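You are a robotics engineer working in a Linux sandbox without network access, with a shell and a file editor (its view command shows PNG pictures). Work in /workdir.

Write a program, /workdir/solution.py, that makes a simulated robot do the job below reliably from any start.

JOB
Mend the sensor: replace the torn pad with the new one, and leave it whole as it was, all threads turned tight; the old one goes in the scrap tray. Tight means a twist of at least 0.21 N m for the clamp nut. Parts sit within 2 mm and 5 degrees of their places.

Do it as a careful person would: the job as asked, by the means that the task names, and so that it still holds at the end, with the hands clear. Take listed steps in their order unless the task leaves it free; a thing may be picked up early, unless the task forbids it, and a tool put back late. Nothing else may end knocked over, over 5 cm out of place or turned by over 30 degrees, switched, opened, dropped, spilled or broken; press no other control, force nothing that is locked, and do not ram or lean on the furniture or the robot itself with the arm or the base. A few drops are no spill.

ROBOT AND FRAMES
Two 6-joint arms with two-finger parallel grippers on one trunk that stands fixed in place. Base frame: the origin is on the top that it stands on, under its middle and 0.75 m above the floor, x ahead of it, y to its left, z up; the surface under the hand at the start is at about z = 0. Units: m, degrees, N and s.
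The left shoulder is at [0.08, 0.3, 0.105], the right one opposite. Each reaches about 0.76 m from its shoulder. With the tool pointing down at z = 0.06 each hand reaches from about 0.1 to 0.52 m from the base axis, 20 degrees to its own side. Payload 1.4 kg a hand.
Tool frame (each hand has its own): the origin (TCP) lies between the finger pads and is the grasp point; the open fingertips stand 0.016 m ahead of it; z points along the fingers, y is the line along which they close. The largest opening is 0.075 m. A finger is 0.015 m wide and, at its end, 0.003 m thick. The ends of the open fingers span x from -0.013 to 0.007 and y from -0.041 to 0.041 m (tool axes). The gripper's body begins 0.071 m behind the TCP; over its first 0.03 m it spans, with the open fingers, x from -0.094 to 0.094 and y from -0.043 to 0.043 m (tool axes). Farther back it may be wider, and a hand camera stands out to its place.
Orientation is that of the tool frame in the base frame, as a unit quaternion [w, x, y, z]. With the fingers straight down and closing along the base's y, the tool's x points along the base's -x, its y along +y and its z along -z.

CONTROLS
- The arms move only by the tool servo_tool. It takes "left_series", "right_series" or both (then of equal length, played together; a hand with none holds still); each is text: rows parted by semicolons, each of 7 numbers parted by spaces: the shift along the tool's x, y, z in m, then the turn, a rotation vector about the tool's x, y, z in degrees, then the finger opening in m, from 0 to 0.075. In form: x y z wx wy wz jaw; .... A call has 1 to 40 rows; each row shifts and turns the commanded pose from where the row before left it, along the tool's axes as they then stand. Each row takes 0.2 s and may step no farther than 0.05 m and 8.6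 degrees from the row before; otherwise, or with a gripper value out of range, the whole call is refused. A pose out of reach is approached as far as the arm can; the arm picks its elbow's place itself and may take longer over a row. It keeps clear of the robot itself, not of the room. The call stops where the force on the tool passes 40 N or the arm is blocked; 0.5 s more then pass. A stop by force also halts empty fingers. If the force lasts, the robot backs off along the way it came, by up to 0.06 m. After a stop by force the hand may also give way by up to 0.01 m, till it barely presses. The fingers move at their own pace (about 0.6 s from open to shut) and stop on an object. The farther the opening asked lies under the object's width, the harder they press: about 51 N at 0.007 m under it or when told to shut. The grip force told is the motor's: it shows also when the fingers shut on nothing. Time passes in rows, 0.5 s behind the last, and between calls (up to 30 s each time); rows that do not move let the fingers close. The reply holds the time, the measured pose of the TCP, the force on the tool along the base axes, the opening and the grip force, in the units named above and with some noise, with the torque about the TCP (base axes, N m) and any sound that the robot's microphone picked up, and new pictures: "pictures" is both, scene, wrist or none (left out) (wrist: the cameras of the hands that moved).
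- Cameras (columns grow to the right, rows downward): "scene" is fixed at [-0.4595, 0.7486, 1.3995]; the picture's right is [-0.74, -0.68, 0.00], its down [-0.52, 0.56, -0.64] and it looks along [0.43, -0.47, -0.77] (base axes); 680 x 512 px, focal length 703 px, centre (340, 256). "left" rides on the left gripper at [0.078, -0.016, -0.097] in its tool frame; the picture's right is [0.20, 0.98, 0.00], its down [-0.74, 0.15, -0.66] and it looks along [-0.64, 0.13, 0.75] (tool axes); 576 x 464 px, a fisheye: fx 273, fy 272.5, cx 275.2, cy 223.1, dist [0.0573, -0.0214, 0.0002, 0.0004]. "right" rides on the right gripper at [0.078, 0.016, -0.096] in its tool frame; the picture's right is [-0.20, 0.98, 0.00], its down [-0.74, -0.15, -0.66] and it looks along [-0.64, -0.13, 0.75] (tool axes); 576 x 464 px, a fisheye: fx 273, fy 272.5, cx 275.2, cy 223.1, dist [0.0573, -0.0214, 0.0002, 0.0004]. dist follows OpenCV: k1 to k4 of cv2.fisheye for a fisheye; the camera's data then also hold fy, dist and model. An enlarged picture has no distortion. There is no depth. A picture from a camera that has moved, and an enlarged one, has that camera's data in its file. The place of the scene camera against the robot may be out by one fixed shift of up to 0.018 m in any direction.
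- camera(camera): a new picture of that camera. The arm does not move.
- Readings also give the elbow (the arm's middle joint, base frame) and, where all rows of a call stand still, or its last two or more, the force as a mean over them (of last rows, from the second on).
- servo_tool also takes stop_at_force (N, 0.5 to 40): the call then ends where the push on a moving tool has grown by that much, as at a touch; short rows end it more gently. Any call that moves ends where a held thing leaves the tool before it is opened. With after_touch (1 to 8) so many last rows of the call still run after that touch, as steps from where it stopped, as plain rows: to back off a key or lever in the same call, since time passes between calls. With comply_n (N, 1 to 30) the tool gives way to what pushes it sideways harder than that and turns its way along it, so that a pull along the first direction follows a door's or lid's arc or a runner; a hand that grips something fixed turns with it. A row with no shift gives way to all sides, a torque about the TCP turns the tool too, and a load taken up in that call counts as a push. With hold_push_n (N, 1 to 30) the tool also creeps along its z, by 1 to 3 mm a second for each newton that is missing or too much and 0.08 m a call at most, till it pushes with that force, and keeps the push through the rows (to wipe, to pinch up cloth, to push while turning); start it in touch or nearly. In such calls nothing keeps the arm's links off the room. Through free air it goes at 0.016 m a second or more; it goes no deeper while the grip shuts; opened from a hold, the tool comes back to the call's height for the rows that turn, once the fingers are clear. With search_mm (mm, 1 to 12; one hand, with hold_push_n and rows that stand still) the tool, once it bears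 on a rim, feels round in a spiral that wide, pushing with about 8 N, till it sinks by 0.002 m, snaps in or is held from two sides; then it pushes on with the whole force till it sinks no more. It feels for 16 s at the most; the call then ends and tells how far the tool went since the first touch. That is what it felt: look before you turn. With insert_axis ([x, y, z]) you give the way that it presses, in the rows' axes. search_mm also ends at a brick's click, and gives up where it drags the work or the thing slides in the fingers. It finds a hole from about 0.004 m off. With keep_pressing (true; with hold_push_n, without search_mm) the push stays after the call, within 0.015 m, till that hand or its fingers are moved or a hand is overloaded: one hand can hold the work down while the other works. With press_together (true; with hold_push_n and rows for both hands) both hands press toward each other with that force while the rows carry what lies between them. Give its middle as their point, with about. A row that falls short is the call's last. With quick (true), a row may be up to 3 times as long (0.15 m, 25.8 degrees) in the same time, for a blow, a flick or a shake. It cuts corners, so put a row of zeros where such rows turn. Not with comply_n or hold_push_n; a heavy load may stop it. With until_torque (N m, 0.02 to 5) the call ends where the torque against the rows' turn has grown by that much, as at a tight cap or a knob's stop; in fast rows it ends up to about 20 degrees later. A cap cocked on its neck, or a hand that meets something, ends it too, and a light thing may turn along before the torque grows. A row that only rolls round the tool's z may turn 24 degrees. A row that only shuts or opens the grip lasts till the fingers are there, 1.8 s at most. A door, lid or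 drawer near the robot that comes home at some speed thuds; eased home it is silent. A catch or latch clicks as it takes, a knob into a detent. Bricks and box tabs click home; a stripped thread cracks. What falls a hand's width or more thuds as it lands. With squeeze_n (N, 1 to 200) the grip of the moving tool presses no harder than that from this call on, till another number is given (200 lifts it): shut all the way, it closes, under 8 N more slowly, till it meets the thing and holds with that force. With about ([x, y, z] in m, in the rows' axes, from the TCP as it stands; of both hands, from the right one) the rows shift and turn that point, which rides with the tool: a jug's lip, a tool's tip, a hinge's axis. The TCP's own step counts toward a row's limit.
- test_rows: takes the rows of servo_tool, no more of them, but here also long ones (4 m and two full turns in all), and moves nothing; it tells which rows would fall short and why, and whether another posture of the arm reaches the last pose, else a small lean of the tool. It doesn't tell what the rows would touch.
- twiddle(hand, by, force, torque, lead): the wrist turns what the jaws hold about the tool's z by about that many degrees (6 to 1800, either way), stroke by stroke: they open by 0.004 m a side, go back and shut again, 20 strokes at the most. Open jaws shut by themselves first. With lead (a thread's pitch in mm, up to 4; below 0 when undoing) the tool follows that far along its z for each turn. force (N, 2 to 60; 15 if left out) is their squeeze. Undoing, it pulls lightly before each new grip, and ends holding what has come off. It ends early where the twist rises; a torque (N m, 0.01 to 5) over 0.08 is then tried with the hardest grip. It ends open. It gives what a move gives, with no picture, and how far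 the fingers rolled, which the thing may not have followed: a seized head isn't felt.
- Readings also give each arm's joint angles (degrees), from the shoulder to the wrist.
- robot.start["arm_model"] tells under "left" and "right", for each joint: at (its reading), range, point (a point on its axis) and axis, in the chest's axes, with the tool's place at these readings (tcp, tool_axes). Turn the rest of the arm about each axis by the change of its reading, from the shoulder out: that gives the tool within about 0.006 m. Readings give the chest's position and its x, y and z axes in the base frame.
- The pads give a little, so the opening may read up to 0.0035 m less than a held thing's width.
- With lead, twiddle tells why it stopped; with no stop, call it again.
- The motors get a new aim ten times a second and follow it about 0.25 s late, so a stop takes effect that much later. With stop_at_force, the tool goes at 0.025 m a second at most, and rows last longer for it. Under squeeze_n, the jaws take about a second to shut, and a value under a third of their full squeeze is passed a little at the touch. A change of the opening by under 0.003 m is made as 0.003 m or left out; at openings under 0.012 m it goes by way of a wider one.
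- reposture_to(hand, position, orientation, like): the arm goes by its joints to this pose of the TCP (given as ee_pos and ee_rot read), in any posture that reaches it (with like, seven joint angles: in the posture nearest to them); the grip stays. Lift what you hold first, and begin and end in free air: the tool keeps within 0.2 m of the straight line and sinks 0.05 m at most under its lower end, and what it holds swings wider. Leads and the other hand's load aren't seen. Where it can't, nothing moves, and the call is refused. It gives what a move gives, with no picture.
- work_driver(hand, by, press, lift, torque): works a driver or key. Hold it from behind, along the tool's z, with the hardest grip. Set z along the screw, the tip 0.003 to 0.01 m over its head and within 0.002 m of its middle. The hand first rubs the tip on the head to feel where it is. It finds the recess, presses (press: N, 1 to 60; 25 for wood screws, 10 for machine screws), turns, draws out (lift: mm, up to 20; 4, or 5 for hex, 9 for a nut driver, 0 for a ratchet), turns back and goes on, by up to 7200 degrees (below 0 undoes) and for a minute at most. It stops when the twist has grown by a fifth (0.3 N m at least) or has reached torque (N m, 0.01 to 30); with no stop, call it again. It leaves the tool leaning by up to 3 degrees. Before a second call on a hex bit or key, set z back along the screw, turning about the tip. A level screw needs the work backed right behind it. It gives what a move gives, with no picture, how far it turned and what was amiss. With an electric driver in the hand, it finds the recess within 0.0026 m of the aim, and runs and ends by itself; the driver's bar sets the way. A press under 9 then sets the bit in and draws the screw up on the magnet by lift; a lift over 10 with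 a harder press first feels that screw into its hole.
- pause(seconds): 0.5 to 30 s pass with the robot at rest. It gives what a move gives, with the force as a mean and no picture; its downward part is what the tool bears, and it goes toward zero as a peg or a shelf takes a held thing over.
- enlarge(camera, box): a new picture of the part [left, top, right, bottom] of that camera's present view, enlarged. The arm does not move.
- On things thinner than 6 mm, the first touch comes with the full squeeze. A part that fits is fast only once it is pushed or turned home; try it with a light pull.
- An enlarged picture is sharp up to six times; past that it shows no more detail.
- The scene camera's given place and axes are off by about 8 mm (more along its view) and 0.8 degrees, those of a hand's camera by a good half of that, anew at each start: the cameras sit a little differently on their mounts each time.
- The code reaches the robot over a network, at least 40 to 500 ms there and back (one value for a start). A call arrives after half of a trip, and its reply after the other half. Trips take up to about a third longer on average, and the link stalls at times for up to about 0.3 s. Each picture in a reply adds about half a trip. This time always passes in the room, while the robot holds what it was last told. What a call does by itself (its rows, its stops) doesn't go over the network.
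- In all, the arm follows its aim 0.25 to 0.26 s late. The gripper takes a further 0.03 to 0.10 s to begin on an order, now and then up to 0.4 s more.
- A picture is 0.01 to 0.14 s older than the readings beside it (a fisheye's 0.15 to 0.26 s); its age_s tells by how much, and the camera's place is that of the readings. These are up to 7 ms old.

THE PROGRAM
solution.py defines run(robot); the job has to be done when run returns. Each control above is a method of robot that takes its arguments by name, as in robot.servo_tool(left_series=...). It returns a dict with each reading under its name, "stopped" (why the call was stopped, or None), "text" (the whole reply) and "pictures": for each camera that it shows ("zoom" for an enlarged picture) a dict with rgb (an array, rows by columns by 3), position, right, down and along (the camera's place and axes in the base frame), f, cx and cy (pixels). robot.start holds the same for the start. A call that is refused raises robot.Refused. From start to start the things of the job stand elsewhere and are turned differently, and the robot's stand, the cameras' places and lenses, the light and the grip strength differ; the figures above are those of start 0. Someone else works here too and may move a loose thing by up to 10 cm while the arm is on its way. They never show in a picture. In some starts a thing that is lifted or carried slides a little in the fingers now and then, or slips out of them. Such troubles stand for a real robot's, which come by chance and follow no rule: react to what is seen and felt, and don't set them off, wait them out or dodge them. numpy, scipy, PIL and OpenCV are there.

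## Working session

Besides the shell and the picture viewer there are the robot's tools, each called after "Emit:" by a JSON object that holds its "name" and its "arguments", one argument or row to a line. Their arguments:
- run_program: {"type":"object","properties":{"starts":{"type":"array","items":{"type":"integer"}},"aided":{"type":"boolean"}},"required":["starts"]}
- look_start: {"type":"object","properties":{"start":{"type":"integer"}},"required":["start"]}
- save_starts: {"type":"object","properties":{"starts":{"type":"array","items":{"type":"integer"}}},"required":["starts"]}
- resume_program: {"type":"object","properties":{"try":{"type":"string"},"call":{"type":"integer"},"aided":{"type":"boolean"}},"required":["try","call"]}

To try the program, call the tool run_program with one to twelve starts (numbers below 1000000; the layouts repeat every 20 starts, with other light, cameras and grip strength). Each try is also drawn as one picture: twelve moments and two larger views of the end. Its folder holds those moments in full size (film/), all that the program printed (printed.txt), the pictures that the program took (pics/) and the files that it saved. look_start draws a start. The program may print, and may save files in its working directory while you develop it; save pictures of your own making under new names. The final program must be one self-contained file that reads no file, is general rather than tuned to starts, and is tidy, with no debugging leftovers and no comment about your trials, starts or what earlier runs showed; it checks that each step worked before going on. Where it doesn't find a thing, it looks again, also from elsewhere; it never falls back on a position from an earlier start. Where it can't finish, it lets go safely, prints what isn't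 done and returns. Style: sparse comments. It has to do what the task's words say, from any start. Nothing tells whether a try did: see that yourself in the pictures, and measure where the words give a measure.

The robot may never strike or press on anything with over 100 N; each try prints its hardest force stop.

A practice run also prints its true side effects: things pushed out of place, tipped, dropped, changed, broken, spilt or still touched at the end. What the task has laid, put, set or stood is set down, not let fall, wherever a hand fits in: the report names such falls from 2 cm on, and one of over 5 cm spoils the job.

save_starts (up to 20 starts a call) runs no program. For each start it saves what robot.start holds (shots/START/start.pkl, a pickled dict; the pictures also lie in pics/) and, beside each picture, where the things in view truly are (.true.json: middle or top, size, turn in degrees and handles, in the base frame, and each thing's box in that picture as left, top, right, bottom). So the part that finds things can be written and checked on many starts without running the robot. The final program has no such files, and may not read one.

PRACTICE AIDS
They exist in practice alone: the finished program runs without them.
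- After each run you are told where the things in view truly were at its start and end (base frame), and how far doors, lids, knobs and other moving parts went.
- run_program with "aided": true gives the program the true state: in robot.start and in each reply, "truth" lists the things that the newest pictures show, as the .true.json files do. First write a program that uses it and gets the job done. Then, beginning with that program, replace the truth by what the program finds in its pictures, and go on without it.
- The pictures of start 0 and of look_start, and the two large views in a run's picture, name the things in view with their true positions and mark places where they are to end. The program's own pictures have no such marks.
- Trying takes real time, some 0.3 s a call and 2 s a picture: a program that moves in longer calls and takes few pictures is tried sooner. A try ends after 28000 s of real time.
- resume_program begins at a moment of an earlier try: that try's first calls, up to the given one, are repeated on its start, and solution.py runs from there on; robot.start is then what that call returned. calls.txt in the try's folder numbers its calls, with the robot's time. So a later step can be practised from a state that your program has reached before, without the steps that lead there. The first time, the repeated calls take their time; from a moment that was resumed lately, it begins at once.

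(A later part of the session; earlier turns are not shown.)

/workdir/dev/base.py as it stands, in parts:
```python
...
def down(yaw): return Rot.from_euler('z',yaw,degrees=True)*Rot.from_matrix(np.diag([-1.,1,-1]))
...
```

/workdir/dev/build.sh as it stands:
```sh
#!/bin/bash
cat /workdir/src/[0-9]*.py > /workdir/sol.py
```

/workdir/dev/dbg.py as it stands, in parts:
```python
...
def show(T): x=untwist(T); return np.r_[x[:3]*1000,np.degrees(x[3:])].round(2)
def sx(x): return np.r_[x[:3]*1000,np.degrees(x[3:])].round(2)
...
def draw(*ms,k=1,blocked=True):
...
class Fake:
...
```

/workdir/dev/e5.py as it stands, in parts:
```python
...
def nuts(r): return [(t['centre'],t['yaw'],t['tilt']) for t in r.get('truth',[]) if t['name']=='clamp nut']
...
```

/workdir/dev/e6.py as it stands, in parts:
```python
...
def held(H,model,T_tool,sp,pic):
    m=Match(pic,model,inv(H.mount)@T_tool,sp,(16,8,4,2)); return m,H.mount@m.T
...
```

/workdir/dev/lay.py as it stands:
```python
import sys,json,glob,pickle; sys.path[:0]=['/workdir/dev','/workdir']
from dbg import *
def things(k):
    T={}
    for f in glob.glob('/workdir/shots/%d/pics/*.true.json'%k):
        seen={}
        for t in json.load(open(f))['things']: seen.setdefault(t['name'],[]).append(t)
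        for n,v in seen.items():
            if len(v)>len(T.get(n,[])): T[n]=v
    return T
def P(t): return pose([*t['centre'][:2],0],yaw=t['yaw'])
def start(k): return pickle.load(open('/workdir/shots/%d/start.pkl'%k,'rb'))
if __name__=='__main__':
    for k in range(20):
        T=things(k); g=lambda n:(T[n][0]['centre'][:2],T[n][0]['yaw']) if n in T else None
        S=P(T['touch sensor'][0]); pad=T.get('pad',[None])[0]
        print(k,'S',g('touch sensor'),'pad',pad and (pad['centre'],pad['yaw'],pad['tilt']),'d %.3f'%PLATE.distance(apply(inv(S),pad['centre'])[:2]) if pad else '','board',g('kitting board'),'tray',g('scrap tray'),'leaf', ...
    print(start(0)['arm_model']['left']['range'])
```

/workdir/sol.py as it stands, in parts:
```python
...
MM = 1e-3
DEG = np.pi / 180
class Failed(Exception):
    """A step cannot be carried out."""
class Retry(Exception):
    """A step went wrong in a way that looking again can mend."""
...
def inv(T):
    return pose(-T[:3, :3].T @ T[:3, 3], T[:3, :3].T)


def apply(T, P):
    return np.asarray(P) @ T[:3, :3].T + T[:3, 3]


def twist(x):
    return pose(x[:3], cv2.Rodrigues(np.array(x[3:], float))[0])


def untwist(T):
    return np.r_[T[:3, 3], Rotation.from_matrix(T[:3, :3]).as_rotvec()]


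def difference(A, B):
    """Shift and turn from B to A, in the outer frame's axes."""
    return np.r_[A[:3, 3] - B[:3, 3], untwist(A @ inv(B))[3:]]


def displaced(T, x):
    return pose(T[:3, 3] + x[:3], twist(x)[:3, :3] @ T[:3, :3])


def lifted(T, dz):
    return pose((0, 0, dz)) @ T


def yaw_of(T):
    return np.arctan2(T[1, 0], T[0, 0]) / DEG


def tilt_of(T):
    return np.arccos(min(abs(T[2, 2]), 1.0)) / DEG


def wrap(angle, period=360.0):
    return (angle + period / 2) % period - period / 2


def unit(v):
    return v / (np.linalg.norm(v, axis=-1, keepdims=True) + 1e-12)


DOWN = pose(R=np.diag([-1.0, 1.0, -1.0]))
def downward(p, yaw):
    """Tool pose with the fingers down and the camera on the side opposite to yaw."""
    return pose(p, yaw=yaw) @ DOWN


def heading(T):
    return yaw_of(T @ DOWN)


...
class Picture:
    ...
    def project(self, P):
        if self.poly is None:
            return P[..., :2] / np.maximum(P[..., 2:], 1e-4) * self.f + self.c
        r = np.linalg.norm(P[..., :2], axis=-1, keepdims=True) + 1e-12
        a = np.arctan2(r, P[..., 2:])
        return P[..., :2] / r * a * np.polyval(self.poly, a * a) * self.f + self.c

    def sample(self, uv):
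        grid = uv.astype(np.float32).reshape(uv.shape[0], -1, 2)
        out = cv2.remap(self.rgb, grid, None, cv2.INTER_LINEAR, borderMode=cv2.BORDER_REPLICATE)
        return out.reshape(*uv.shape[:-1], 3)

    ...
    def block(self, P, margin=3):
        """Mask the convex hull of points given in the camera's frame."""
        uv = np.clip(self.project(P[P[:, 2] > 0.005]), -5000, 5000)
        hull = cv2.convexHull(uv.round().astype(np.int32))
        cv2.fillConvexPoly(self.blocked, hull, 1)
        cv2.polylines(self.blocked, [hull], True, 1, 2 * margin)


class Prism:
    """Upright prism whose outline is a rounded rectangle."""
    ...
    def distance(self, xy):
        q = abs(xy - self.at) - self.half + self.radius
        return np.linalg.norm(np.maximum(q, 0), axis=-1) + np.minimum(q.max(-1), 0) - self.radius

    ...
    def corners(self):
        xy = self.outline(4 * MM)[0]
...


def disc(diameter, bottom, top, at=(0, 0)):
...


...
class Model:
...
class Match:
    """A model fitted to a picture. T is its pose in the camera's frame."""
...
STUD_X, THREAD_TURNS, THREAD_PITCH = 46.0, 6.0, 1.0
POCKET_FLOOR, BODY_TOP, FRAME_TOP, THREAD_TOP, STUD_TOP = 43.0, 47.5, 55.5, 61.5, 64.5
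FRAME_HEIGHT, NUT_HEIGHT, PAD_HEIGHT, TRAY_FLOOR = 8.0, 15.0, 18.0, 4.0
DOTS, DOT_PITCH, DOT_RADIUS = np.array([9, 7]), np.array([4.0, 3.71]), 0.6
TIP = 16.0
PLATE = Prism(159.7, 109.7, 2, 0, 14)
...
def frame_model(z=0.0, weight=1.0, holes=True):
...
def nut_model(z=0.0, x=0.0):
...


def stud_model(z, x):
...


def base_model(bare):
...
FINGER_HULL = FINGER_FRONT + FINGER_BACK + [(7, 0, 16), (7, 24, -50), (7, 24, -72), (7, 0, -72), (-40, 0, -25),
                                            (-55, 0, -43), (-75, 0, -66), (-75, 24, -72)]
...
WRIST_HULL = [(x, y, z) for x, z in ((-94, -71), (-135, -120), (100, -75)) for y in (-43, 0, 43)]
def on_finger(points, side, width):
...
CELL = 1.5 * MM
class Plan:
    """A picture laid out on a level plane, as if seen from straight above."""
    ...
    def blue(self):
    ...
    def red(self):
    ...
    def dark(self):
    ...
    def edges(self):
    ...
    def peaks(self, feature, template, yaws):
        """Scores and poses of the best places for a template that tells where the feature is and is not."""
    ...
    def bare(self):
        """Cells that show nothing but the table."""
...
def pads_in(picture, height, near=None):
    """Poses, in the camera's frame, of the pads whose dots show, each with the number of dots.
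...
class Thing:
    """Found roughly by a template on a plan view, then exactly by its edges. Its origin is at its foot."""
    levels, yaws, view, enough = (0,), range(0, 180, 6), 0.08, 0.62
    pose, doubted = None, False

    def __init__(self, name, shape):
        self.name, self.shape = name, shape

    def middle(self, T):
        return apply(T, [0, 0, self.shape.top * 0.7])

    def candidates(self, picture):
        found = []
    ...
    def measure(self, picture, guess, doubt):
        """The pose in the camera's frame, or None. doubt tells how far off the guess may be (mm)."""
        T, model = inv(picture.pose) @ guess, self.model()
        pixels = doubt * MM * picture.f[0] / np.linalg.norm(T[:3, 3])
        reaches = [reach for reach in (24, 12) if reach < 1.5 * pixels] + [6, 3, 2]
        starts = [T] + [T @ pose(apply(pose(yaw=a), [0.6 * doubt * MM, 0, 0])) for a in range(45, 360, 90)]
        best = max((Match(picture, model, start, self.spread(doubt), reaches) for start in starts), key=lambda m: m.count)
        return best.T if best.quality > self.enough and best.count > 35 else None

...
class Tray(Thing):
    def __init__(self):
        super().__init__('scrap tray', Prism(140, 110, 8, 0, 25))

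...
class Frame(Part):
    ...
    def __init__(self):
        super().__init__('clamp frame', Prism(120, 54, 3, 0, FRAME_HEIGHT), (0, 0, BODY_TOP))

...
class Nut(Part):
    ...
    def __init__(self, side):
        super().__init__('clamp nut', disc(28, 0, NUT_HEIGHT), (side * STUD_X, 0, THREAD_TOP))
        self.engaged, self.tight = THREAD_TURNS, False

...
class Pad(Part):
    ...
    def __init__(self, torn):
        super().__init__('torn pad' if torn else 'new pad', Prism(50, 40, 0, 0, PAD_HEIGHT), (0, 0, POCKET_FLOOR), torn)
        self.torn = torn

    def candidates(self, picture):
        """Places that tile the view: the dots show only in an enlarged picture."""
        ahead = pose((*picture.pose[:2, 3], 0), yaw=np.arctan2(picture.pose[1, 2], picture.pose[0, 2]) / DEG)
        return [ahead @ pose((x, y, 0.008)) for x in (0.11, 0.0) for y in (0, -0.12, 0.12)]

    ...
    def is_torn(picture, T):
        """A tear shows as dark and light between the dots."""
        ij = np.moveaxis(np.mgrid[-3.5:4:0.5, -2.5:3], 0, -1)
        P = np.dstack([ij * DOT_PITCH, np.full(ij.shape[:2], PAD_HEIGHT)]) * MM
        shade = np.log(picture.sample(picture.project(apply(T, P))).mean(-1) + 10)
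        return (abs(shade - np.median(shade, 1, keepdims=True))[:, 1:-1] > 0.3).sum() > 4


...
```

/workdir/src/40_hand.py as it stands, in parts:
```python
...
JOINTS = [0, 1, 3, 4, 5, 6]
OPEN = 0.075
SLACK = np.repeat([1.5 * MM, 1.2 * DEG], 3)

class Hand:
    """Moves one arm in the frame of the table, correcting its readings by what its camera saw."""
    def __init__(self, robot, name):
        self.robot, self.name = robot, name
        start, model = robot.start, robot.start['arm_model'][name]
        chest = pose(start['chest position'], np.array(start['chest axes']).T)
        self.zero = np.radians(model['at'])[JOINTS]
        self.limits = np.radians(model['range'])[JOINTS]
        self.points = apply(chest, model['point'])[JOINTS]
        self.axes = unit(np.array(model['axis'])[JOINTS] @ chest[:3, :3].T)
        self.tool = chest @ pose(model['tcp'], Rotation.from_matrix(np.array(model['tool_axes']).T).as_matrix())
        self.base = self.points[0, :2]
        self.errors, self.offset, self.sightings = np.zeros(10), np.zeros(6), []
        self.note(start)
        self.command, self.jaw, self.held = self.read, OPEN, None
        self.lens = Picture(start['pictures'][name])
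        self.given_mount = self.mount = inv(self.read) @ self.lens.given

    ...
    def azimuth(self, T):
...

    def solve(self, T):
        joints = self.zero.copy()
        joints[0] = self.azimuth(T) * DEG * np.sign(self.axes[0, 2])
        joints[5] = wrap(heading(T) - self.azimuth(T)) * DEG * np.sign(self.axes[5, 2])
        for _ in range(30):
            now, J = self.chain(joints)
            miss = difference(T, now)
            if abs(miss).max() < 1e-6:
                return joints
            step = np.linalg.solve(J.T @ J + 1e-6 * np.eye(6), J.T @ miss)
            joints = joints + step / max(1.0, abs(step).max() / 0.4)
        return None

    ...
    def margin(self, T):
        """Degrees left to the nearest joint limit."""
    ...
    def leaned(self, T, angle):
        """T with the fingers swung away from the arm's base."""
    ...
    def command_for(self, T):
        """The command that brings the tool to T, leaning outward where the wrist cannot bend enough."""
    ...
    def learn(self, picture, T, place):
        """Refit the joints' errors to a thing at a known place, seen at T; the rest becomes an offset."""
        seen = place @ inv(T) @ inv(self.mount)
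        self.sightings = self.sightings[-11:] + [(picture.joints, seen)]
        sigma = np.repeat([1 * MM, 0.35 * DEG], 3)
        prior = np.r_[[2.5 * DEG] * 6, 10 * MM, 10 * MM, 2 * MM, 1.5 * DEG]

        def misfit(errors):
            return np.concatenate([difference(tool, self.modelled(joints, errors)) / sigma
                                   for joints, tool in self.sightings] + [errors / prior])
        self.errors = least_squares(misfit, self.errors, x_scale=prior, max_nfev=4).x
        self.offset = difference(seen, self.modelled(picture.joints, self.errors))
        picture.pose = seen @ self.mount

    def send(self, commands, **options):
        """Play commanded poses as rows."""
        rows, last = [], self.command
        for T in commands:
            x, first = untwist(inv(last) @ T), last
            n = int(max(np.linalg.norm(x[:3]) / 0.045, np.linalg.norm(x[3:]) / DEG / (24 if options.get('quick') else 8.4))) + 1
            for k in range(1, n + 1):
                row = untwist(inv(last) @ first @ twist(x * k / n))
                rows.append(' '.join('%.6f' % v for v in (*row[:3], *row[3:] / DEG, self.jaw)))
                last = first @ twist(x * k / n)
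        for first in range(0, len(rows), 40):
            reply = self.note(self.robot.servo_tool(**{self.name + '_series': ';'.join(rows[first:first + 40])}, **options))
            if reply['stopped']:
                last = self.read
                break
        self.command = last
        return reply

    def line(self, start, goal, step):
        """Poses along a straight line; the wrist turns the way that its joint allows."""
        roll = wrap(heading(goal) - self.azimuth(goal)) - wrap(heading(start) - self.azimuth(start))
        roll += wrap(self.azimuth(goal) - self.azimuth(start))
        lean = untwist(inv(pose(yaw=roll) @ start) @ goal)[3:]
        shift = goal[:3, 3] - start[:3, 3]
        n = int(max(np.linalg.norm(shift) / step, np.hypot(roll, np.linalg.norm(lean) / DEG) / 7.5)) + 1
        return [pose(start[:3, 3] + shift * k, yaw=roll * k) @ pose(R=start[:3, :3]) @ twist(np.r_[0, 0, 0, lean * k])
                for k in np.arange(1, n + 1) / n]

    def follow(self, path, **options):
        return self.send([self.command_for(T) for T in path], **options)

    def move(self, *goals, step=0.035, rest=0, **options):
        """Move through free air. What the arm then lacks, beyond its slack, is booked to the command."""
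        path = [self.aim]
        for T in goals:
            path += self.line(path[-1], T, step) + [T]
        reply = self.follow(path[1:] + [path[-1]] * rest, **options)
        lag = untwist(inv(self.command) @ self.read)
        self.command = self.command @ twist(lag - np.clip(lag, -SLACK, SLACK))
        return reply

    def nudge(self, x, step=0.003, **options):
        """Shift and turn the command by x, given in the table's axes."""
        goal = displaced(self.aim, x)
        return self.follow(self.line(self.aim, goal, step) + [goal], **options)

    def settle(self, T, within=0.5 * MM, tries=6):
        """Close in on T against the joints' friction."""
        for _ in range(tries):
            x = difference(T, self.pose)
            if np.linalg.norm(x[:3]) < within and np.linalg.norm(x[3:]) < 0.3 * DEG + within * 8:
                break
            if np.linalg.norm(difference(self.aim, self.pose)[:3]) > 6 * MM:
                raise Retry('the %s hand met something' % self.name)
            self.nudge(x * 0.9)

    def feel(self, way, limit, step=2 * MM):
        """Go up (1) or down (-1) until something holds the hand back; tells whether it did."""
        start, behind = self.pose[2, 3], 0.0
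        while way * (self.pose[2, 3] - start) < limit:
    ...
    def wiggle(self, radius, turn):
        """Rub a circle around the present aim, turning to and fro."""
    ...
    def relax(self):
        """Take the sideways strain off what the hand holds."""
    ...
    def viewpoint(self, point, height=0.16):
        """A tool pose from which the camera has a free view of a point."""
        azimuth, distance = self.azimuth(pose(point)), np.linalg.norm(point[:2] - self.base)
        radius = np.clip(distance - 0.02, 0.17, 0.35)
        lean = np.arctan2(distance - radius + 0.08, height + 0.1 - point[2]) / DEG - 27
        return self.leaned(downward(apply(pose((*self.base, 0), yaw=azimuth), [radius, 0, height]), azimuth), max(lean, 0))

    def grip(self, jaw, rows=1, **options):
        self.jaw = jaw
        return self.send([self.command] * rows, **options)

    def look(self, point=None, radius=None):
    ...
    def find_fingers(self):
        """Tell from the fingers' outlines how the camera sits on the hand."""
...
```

View /workdir/dev/z.png

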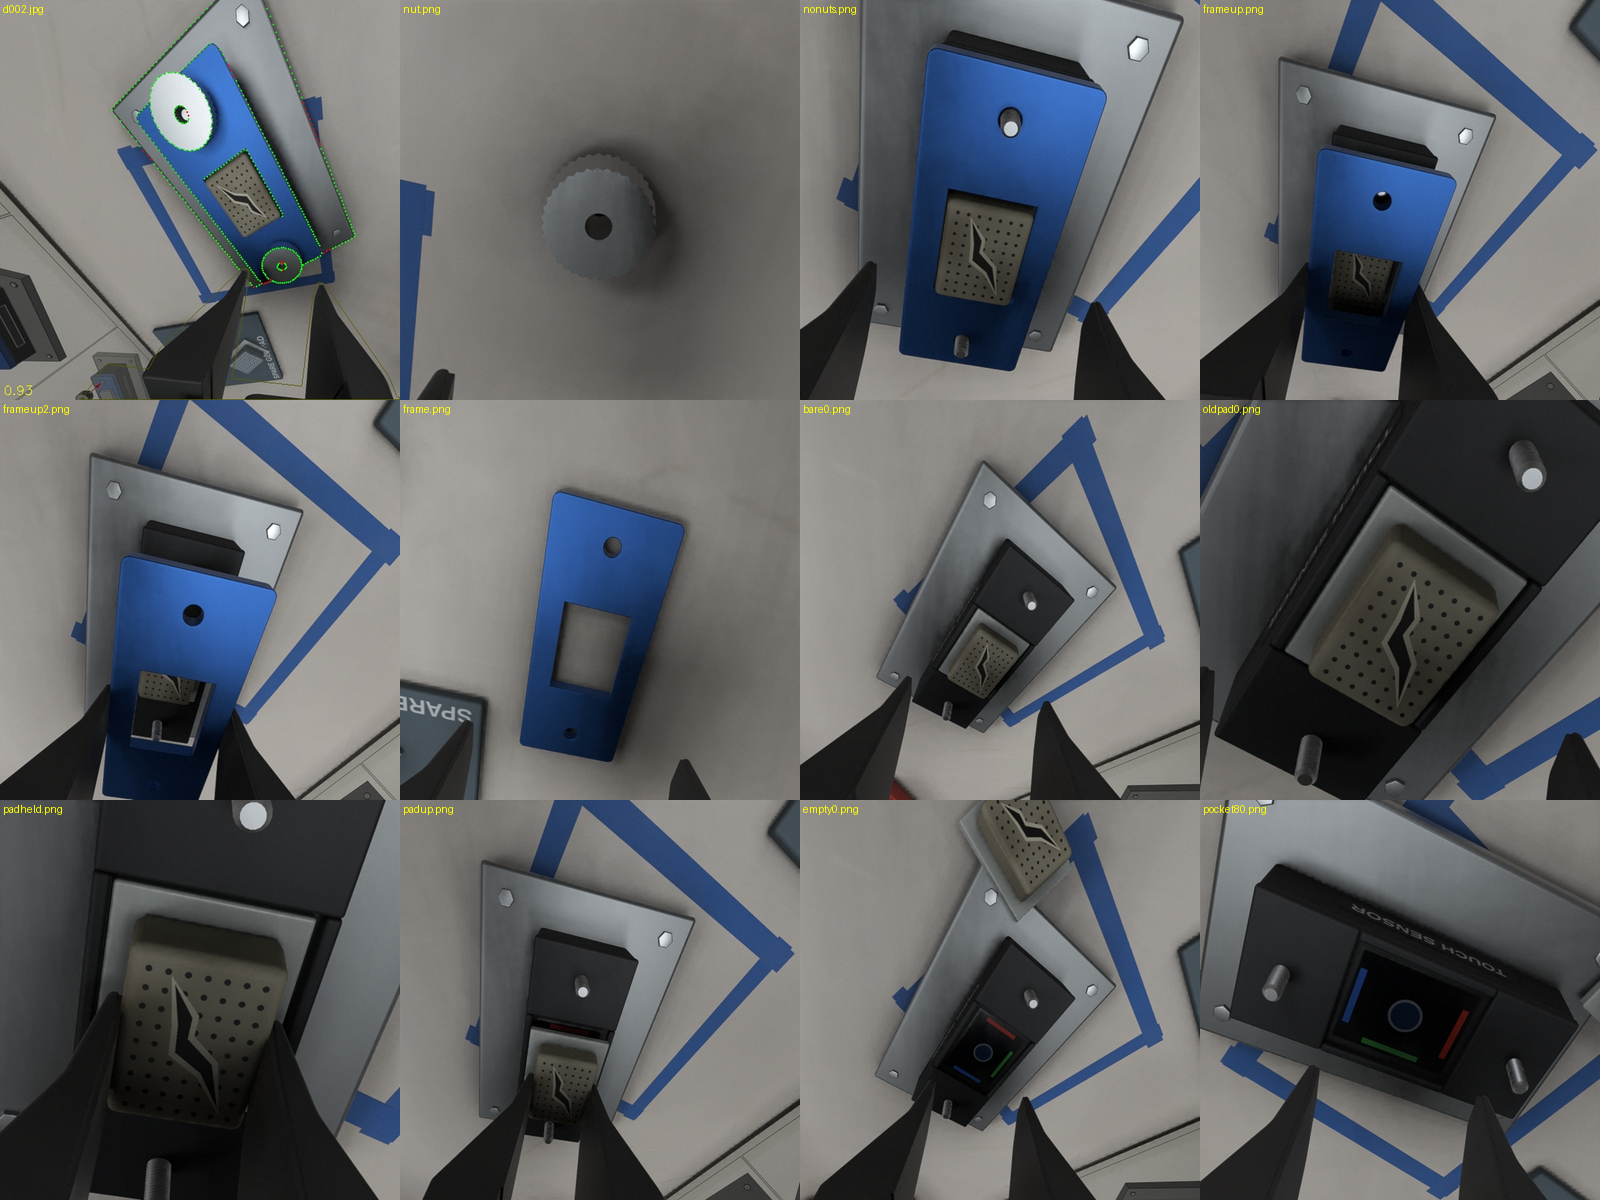

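```bash
cd /workdir; python3 - <<'E'
import re
p='src/40_hand.py'; s=open(p).read()
def rep(a,b):
    global s
    assert s.count(a)==1,(s.count(a),a)
    s=s.replace(a,b)
rep("OPEN = 0.075\n","OPEN, TRAVEL = 0.075, 0.118\n")
rep("""        self.command, self.jaw, self.held = self.read, OPEN, None
""","""        self.command, self.jaw, self.held = self.read, OPEN, None
        self.home = self.facing((self.base[0] + 0.16, self.base[1] * 1.45, 0.16))
""")
rep("""    def solve(self, T):
""","""    def facing(self, p, roll=0.0):
        \"\"\"Fingers down at a point, with the wrist turned from its middle by roll.\"\"\"
        return downward(p, self.azimuth(pose(p)) + roll)

    def solve(self, T):
""")
rep("""        self.sightings = self.sightings[-11:] + [(picture.joints, seen)]
""","""        others = [item for item in self.sightings if abs(item[0] - picture.joints).max() > 6 * DEG]
        self.sightings = others[-11:] + [(picture.joints, seen)]
""")
rep("10 * MM, 10 * MM, 2 * MM, 1.5 * DEG]","15 * MM, 15 * MM, 2 * MM, 3 * DEG]")
rep("""            if reply['stopped']:
                last = self.read
                break
        self.command = last
        return reply
""","""            self.command = self.read if reply['stopped'] else last
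            if self.held and not self.gripping:
                part, self.held = self.held, None
                part.pose, part.doubted = self.pose @ part.hold, True
                raise Retry('the %s slipped out of the fingers' % part.name)
            if reply['stopped']:
                raise Retry('the %s arm was stopped: %s' % (self.name, reply['stopped']))

    @property
    def gripping(self):
        return self.width > self.jaw + 0.6 * MM
""")
a=s.index("    def line(self"); b=s.index("    def follow(")
s=s[:a]+'''    def line(self, start, goal, step):
        """Poses along a line that bends round the arm's base; the wrist turns the way that its joint allows."""
        first, last = (pose(yaw=-self.azimuth(T)) @ pose(R=T[:3, :3]) for T in (start, goal))
        roll = heading(last) - heading(first)
        lean = untwist(inv(pose(yaw=roll) @ first) @ last)[3:]
        foot = np.r_[self.base, 0]
        a, b = start[:3, 3] - foot, goal[:3, 3] - foot
        nearest = min(0.2, np.hypot(*a[:2]), np.hypot(*b[:2]))
        n = int(max(np.linalg.norm(b - a) / step, np.hypot(roll, np.linalg.norm(lean) / DEG) / 7.5)) + 1
        path = []
        for k in np.arange(1, n + 1) / n:
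            p = a + (b - a) * k
            p[:2] *= max(nearest / np.hypot(*p[:2]), 1.0)
            path.append(pose(foot + p, yaw=self.azimuth(pose(foot + p)) + roll * k) @ first @ twist(np.r_[0, 0, 0, lean * k]))
        return path

'''+s[b:]
a=s.index("    def follow("); b=s.index("    def settle(")
s=s[:a]+'''    def follow(self, path, **options):
        self.send([self.command_for(T) for T in path], **options)

    def move(self, goal, step=0.03, rest=2):
        """Move through free air. What the arm then lacks, beyond its slack, is booked to the command."""
        self.follow(self.line(self.aim, goal, step) + [goal] * rest)
        lag = untwist(inv(self.command) @ self.read)
        self.command = self.command @ twist(lag - np.clip(lag, -SLACK, SLACK))

    def travel(self, goal):
        """Straight up, across and straight down."""
        start = self.aim
        gap = np.linalg.norm(difference(goal, start) * [1, 1, 0, 0.05, 0.05, 0.05])
        if gap > 0.02 or min(start[2, 3], goal[2, 3]) > TRAVEL:
            if start[2, 3] < TRAVEL - 3 * MM:
                self.move(lifted(start, TRAVEL - start[2, 3]), 0.008, 1)
            self.move(lifted(goal, max(TRAVEL - goal[2, 3], 0)))
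            if goal[2, 3] >= TRAVEL:
                return
        self.move(goal, 0.008)

    def withdraw(self):
        if np.linalg.norm((self.aim - self.home)[:3, 3]) > 0.04:
            self.travel(self.home)

    def nudge(self, x):
        """Shift and turn the command by x, given in the table's axes."""
        goal = displaced(self.aim, x)
        self.follow(self.line(self.aim, goal, 0.003) + [goal])

'''+s[b:]
rep("""        return self.leaned(downward(apply(pose((*self.base, 0), yaw=azimuth), [radius, 0, height]), azimuth), max(lean, 0))
""","""        return self.leaned(self.facing(apply(pose((*self.base, 0), yaw=azimuth), [radius, 0, height])), max(lean, 0))
""")
rep("""    def grip(self, jaw, rows=1, **options):
        self.jaw = jaw
        return self.send([self.command] * rows, **options)
""","""    def grip(self, jaw):
        self.jaw = jaw
        self.send([self.command])
""")
open(p,'w').write(s)
E
cat > src/50_things.py <<'E'
# ---------------------------------------------------------------- the things

class Thing:
    """Found roughly by a template on a plan view, then exactly by its edges. Its origin is at its foot.

    levels are the heights at which it may stand, rough is how far off the template may be (mm).
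    """
    levels, yaws, rough, view = (0,), range(0, 180, 6), 22, 0.075
    pose, seated, doubted = None, False, False

    def __init__(self, name, shape):
        self.name, self.shape = name, shape

    def middle(self, T):
        return apply(T, [0, 0, self.shape.top * 0.7])

    def candidates(self, picture):
        found, kept = [], []
        for level in self.levels:
            plan = Plan(picture, level * MM + self.shape.top)
            found += plan.peaks(self.feature(plan), self.template, self.yaws)
        for _, T in sorted(found, key=lambda item: -item[0]):
            ray = unit(T[:3, 3] - picture.pose[:3, 3])
            if all(np.linalg.norm(ray - other) > 0.04 for _, other in kept):
                kept.append((lifted(T, -self.shape.top), ray))
        return [T for T, _ in kept[:4]]

    def measure(self, picture, guess, doubt):
        """The pose in the camera's frame, or None. doubt tells how far off the guess may be (mm)."""
        T, model = inv(picture.pose) @ guess, self.model()
        pixels = doubt * MM * picture.f[0] / np.linalg.norm(T[:3, 3])
        reaches = [reach for reach in (24, 12) if reach < 1.5 * pixels] + [6, 3, 2]
        best = Match(picture, model, T, self.spread(doubt), reaches)
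        for a in range(45, 360, 90):
            if best.quality < 0.85 or doubt > 10:
                start = T @ pose(apply(pose(yaw=a), [0.6 * doubt * MM, 0, 0]))
                best = max(best, Match(picture, model, start, self.spread(doubt), reaches), key=lambda m: m.count)
        return best.T if best.quality > 0.62 and best.count > 35 else None

    def spread(self, doubt):
        return spread(doubt, doubt, doubt / 3, doubt / 2)


class Tray(Thing):
    view = 0.13

    def __init__(self):
        super().__init__('scrap tray', Prism(140, 110, 8, 0, 25))

    def feature(self, plan):
        return plan.red()

    def template(self, xy):
        gap = self.shape.distance(xy) / MM
        return gap < -2, (gap > 4) & (gap < 15)

    def measure(self, picture, guess, doubt):
        plan = Plan(picture, self.shape.top * 0.6)
        score, T = max(plan.peaks(plan.red(), self.template, self.yaws), key=lambda item: item[0], default=(0, None))
        return inv(picture.pose) @ lifted(T, -plan.height) if score > 0.45 else None


class Part(Thing):
    """A thing that is handled. grips maps the hand's turn on it to its width there.

    tip is the fingertips' height over its foot, squeeze how far under its width the jaws are sent,
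    entry how far it sinks once it meets its seat (all mm). turns are the ways round that it fits.
    """
    levels, turns, leans = (0, 15, 50), (0, 180), (0, -8, 8, -15, 15, -22, 22)

    def __init__(self, name, shape, seat, seated=True):
        super().__init__(name, shape)
        self.seat, self.seated, self.hold = pose(np.array(seat) * MM), seated, None

    def grasp(self, turn, lean):
        height = (self.tip + 6 * abs(np.sin(lean * DEG))) * MM
        return pose((0, 0, height), yaw=turn) @ twist([0, 0, 0, 0, lean * DEG, 0]) @ DOWN @ pose((0, 0, -TIP * MM))

    def sits(self, T, slack=1.0):
        """Whether a pose in the sensor's frame is that of the part in its seat."""
        miss = (T - self.seat)[:3, 3] / MM
        return max(np.hypot(*miss[:2]), abs(miss[2]), tilt_of(T) / 2, abs(wrap(yaw_of(T), 180)) / 2) < 1.8 * slack


class Frame(Part):
    grips, tip, squeeze, entry = {0: 54, 180: 54}, 2.0, 4.0, STUD_TOP - BODY_TOP

    def __init__(self):
        super().__init__('clamp frame', Prism(120, 54, 3, 0, FRAME_HEIGHT), (0, 0, BODY_TOP))

    def model(self):
        return frame_model()

    def feature(self, plan):
        return plan.blue()

    def template(self, xy):
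        gap, window = self.shape.distance(xy) / MM, Prism(42, 32, 0, 0, 0).distance(xy) / MM
        return (gap < -1) & (window > 1), (gap > 4) & (gap < 12) | (window < -3)


class Nut(Part):
    """engaged counts its turns on the stud."""
    grips, tip, squeeze, entry = dict.fromkeys(range(0, 360, 30), 27.5), 4.0, 3.5, STUD_TOP - THREAD_TOP
    turns, leans, yaws, rough, view = range(0, 360, 30), (0,), (0,), 12, 0.06

    def __init__(self, side):
        super().__init__('clamp nut', disc(28, 0, NUT_HEIGHT), (side * STUD_X, 0, FRAME_TOP))
        self.tight = False

    @property
    def engaged(self):
        return (THREAD_TOP - self.seat[2, 3] / MM) / THREAD_PITCH

    @engaged.setter
    def engaged(self, turns):
        self.seat[2, 3] = (THREAD_TOP - turns * THREAD_PITCH) * MM

    def sits(self, T, slack=1.0):
        miss = (T - self.seat)[:3, 3] / MM
        return max(np.hypot(*miss[:2]), abs(miss[2]) * 0.8) < 2.5 * slack

    def model(self):
        return nut_model()

    def feature(self, plan):
        return plan.edges() * 1.6

    def template(self, xy):
        r = np.linalg.norm(xy, axis=-1) / MM
        return (abs(r - 13.8) < 0.9) + 2.0 * (abs(r - 3.1) < 0.9), abs(r - 8.5) < 2.5

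    def spread(self, doubt):
        return spread(doubt, doubt, doubt, 0.01)


class Pad(Part):
    grips, tip, squeeze, entry = {0: 30, 90: 40, 180: 30, 270: 40}, 9.0, 3.2, BODY_TOP - POCKET_FLOOR
    rough, view = 50, 0.038

    def __init__(self, torn):
        super().__init__('torn pad' if torn else 'new pad', Prism(50, 40, 0, 0, PAD_HEIGHT), (0, 0, POCKET_FLOOR), torn)
        self.torn = torn

    def candidates(self, picture):
        """Places that tile the view: the dots show only in an enlarged picture."""
        ahead = pose((*picture.pose[:2, 3], 0), yaw=np.arctan2(picture.pose[1, 2], picture.pose[0, 2]) / DEG)
        return [ahead @ pose((x, y, 0.008)) for x in (0.11, 0.0) for y in (0, -0.12, 0.12)]

    def measure(self, picture, guess, doubt):
        near = inv(picture.pose) @ guess
        for T, dots in pads_in(picture, guess[2, 3] + PAD_HEIGHT * MM, near if doubt < 5 else None):
            place = picture.pose @ T
            if self.is_torn(picture, T) == self.torn and tilt_of(place) < 40 and abs(place[2, 3] - guess[2, 3]) < 0.06:
                return T if T[:3, 0] @ near[:3, 0] > 0 else T @ pose(yaw=180)
        return None

    @staticmethod
    def is_torn(picture, T):
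        """A tear shows as dark and light between the dots."""
        ij = np.moveaxis(np.mgrid[-3.5:4:0.5, -2.5:3], 0, -1)
        P = np.dstack([ij * DOT_PITCH, np.full(ij.shape[:2], PAD_HEIGHT)]) * MM
        shade = np.log(picture.sample(picture.project(apply(T, P))).mean(-1) + 10)
        return (abs(shade - np.median(shade, 1, keepdims=True))[:, 1:-1] > 0.3).sum() > 4


class Sensor(Thing):
    view = 0.09

    def __init__(self, frame, nuts):
        super().__init__('sensor', Prism(120, 54, 3, 0, FRAME_TOP))
        self.frame, self.nuts = frame, nuts

    def model(self):
        model = base_model(bare=not self.frame.seated) + Model([], [Prism(40, 30, 3, BODY_TOP, POCKET_FLOOR + PAD_HEIGHT)])
        if self.frame.seated:
            model += frame_model(BODY_TOP, 0.4, holes=False)
        for nut in self.nuts:
            x = nut.seat[0, 3] / MM
            if not nut.seated:
                model += stud_model(FRAME_TOP if self.frame.seated else BODY_TOP, x)
            elif abs(nut.engaged - THREAD_TURNS) < 0.01:
                model += nut_model(FRAME_TOP, x)
            else:
                model += Model([], [disc(29, FRAME_TOP, THREAD_TOP + NUT_HEIGHT, (x, 0))])
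        return model

    def feature(self, plan):
        return plan.blue() if self.frame.seated else plan.dark()

    def template(self, xy):
        if self.frame.seated:
            return self.frame.template(xy)
        gap = self.shape.distance(xy) / MM
        return (gap < -3) & (abs(xy[..., 0]) > 0.027), (gap > 10) & (gap < 22)


E
cat > src/60_job.py <<'E'
# ---------------------------------------------------------------- the job

LOOKOUTS = [np.array([x, y, 0.0]) for x in (0.2, 0.36) for y in (0, 0.17, -0.17, 0.34, -0.34, 0.48, -0.48)]
GRID = np.moveaxis(np.mgrid[0:400, -440:440], 0, -1) * CELL
NUT_OPEN, NUT_LIGHT, NUT_FIRM = 0.046, 0.025, 0.018
TIGHT = 0.42


class Job:
    def __init__(self, robot):
        self.hands = [Hand(robot, name) for name in ('left', 'right')]
        self.frame, self.nuts, self.old, self.new = Frame(), [Nut(-1), Nut(1)], Pad(torn=True), Pad(torn=False)
        self.sensor, self.tray = Sensor(self.frame, self.nuts), Tray()
        self.things = [self.sensor, self.tray, self.frame, *self.nuts, self.old, self.new]
        self.bare = np.zeros(GRID.shape[:2], bool)

    def place(self, thing):
        return self.sensor.pose @ thing.seat if thing.seated else thing.pose

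    def holder(self, part):
        return next((hand for hand in self.hands if hand.held is part), None)

    def lying(self, but=None):
        return [thing for thing in self.things
                if thing is not but and thing.pose is not None and not thing.seated and not self.holder(thing)]

    def go(self, hand, goal):
        for other in self.hands:
            if other is not hand:
                other.withdraw()
        hand.travel(goal)

    # ------------------------------------------------------------ looking

    def look(self, hand, thing=None, guess=None, doubt=0):
        picture = hand.look() if thing is None else hand.look(thing.middle(guess), thing.view + doubt * MM)
        if hand.held and hand.held is not thing:
            picture.block(apply(inv(hand.mount) @ hand.held.hold, hand.held.shape.corners()), 8)
        return picture

    def see(self, hand, thing, guess, doubt):
        picture = self.look(hand, thing, guess, doubt)
        return picture, thing.measure(picture, guess, doubt)

    def survey(self, hand, point):
        """Take a wide picture and note where the table is bare."""
        self.go(hand, hand.viewpoint(point))
        picture = self.look(hand)
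        if hand.sightings:
            plan = Plan(picture, 0.0)
            ij = ((plan.xy - GRID[0, 0]) / CELL).round().astype(int)
            known = plan.seen & ((ij >= 0) & (ij < self.bare.shape)).all(-1)
            self.bare[tuple(ij[known].T)] = plan.bare()[known]
        return picture

    def search(self, thing, near, hands):
        """Look from one place after another, the nearest first."""
        for point in [near] + sorted(LOOKOUTS, key=lambda p: np.linalg.norm(p - near)):
            hand = min(hands, key=lambda hand: np.linalg.norm(point[:2] - hand.base))
            for guess in thing.candidates(self.survey(hand, point)):
                picture, T = self.see(hand, thing, guess, thing.rough)
                if T is not None and not self.is_twin(thing, picture.pose @ T):
                    return hand, picture, T
        raise Failed('the %s is nowhere to be seen' % thing.name)

    def is_twin(self, thing, T):
        return thing in self.nuts and any(nut is not thing and np.linalg.norm((self.place(nut) - T)[:2, 3]) < 0.02
                                          for nut in self.nuts)

    def find(self, thing, near):
        hand, picture, T = self.search(thing, np.array([*near[:2], 0.0]), self.hands)
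        thing.doubted = False
        if thing is self.sensor:
            return self.learn(hand, picture, T)
        thing.pose, thing.seated = picture.pose @ T, False
        if isinstance(thing, Part) and np.linalg.norm((thing.pose - self.sensor.pose @ thing.seat)[:2, 3]) < 0.012:
            self.go(hand, hand.facing((*thing.pose[:2, 3], TRAVEL)))
            self.inspect(hand, thing)

    def learn(self, hand, picture, T):
        """Take in a sighting of the sensor: a small miss is the arm's, a large one means that it was moved."""
        known = self.sensor.pose
        if known is not None and (picture.pose @ T)[:3, 0] @ known[:3, 0] < 0:
            T = T @ pose(yaw=180)
        yaw = yaw_of(picture.pose @ T)
        seen = pose((*(picture.pose[:3, 3] - apply(pose(yaw=yaw), inv(T)[:3, 3]))[:2], 0), yaw=yaw)
        limit = 0.05 if not hand.sightings else 0.02 if len(hand.sightings) < 4 else 0.01
        if known is None or np.linalg.norm(difference(seen, known) * [1, 1, 0, 0, 0, 0.12]) > limit:
            self.sensor.pose = seen
        hand.learn(picture, T, self.sensor.pose)
        return self.sensor.pose is known

    def sight(self, hand):
        """Correct the hand's pose by the sensor."""
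        for doubt in (6, 20):
            picture, T = self.see(hand, self.sensor, self.sensor.pose, doubt)
            if T is not None and self.learn(hand, picture, T):
                return
            if T is not None:
                raise Retry('the sensor has been moved')
        self.sensor.doubted = True
        raise Retry('the sensor is not where it was')

    def locate(self, hand, thing, doubts=(8, 20)):
        """Measure a thing anew where it is thought to be; tells how far off that was."""
        guess = self.place(thing)
        for doubt in doubts:
            picture, T = self.see(hand, thing, guess, doubt)
            if T is not None and not self.is_twin(thing, picture.pose @ T):
                thing.pose = picture.pose @ T
                return np.linalg.norm((thing.pose - guess)[:2, 3])
        thing.pose, thing.seated, thing.doubted = guess, False, True
        raise Retry('the %s is not where it was' % thing.name)

    def inspect(self, hand, part, slack=1.0):
        """Tell by sight whether a part is in its seat."""
        self.sight(hand)
        self.locate(hand, part)
        part.seated = part.sits(inv(self.sensor.pose) @ part.pose, slack)
        return part.seated

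    def check_hold(self, hand):
        """Measure how the part lies in the fingers."""
        part = hand.held
        for doubt in (4, 12):
            _, T = self.see(hand, part, hand.pose @ part.hold, doubt)
            if T is not None:
                part.hold = hand.mount @ T
                return True
        return False

    # ------------------------------------------------------------ planning

    def ease(self, hand, T, part=None, opening=0.0):
        """How well the hand can work at a pose, in degrees left to its joints; below zero it cannot."""
        wrist = apply(T, np.array(WRIST_HULL) * MM)
        if np.hypot(*wrist[:, :2].T).min() < 0.05 or np.linalg.norm(T[:2, 3] - hand.base) > 0.62:
            return -1.0
        ease = min(hand.margin(T) - 3, hand.margin(lifted(T, 0.02)) + 1, 15)
        if ease > 0 and part and not part.seated:
            hull = np.vstack([wrist] + [apply(T, on_finger(FINGER_HULL, side, opening) * MM) for side in (-1, 1)])
            for thing, shape in [(thing, thing.shape) for thing in self.lying(part)] + [(self.sensor, PLATE)]:
                P = apply(inv(thing.pose), hull)
                ease = min([ease, *np.maximum(shape.distance(P[P[:, 2] < shape.top, :2]) / MM, 0.1)])
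        return ease / (1 + 20 * max(wrist[:, 0].max() - 0.44, 0)) if ease > 0 else ease

    def plan(self, part, goals=()):
        """The best hand, turn and lean for taking a part to one of the goals, or None."""
        best, choice = 0.0, None
        for lean in part.leans:
            for hand in sorted(self.hands, key=lambda hand: np.linalg.norm(self.place(part)[:2, 3] - hand.base)):
                for turn, width in part.grips.items():
                    grasp, worth = part.grasp(turn, lean), 1 / (1 + abs(lean) / 12) / width
                    if 15 * worth > best:
                        ease = self.ease(hand, self.place(part) @ grasp, part, width * MM + 0.017)
                        if goals and ease * worth > best:
                            ease = min(ease, max(self.ease(hand, goal @ grasp) for goal in goals))
                        if ease * worth > best:
                            best, choice = ease * worth, (hand, turn, lean)
        return choice

    def best_goal(self, hand, goals):
        """Of the poses for the held part, the index of the one that suits the arm best, or None."""
        tools = [goal @ inv(hand.held.hold) for goal in goals]
        eases = [self.ease(hand, T) - abs(wrap(heading(T) - hand.azimuth(T))) / 1000 for T in tools]
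        return int(np.argmax(eases)) if max(eases) > -0.5 else None

    def free_spot(self, hands, part):
        """The nearest bare place to the sensor where the hands can put a part and take it again."""
        free = self.bare & (PLATE.distance(apply(inv(self.sensor.pose), np.dstack([GRID, 0 * self.bare]))[..., :2]) > 0.02)
        for thing in self.lying(part):
            free &= thing.shape.distance(apply(inv(thing.pose), np.dstack([GRID, 0 * self.bare]))[..., :2]) > 0.02
        room = cv2.distanceTransform(free.astype(np.uint8), cv2.DIST_L2, 5) * CELL - np.linalg.norm(part.shape.half)
        good = (room > 0.008) & (np.linalg.norm(GRID, axis=-1) > 0.18) & (GRID[..., 0] > 0.13) & (GRID[..., 0] < 0.37)
        for hand in hands:
            reach = np.linalg.norm(GRID - hand.base, axis=-1)
            good &= (reach > 0.17) & (reach < (0.34 if len(hands) == 1 else 0.43))
        cost = np.linalg.norm(GRID - self.sensor.pose[:2, 3], axis=-1) - 4 * np.minimum(room, 0.03)
        return GRID[good][cost[good].argmin()] if good.any() else None

    # ------------------------------------------------------------ handling

    def take(self, part, hand, turn, lean):
        grasp, width = part.grasp(turn, lean), part.grips[turn] * MM
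        hand.jaw = width + 0.017
        for height in (0.045, 0.02):
            self.go(hand, self.place(part) @ pose((0, 0, height)) @ grasp)
            before = self.place(part)
            if part.seated:
                self.inspect(hand, part, 1.5)
            else:
                self.locate(hand, part)
            if np.linalg.norm(difference(self.place(part), before) * [1, 1, 0, 0, 0, 0.07]) > 0.02:
                raise Retry('the %s lies otherwise than it did' % part.name)
        goal = self.place(part) @ grasp
        hand.move(goal, 0.004, 1)
        hand.settle(goal, 0.8 * MM)
        hand.grip(width - part.squeeze * MM)
        if not hand.gripping or hand.width > width + 0.003:
            hand.grip(width + 0.017)
            raise Retry('the fingers did not close on the %s' % part.name)
        seated, part.hold = part.seated, inv(hand.pose) @ self.place(part)
        hand.held, part.seated = part, False
        if seated and hand.feel(1, (part.entry + 3) * MM, 3 * MM):
            hand.wiggle(1.5 * MM, 1.0)
            if hand.feel(1, (part.entry + 3) * MM):
                raise Failed('the %s is stuck' % part.name)

    def fetch(self, part, goals):
        """Get a part into a hand that reaches one of the goals, by way of the other hand if need be."""
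        hand = self.holder(part)
        if hand and self.best_goal(hand, goals) is None:
            self.park(hand, self.hands)
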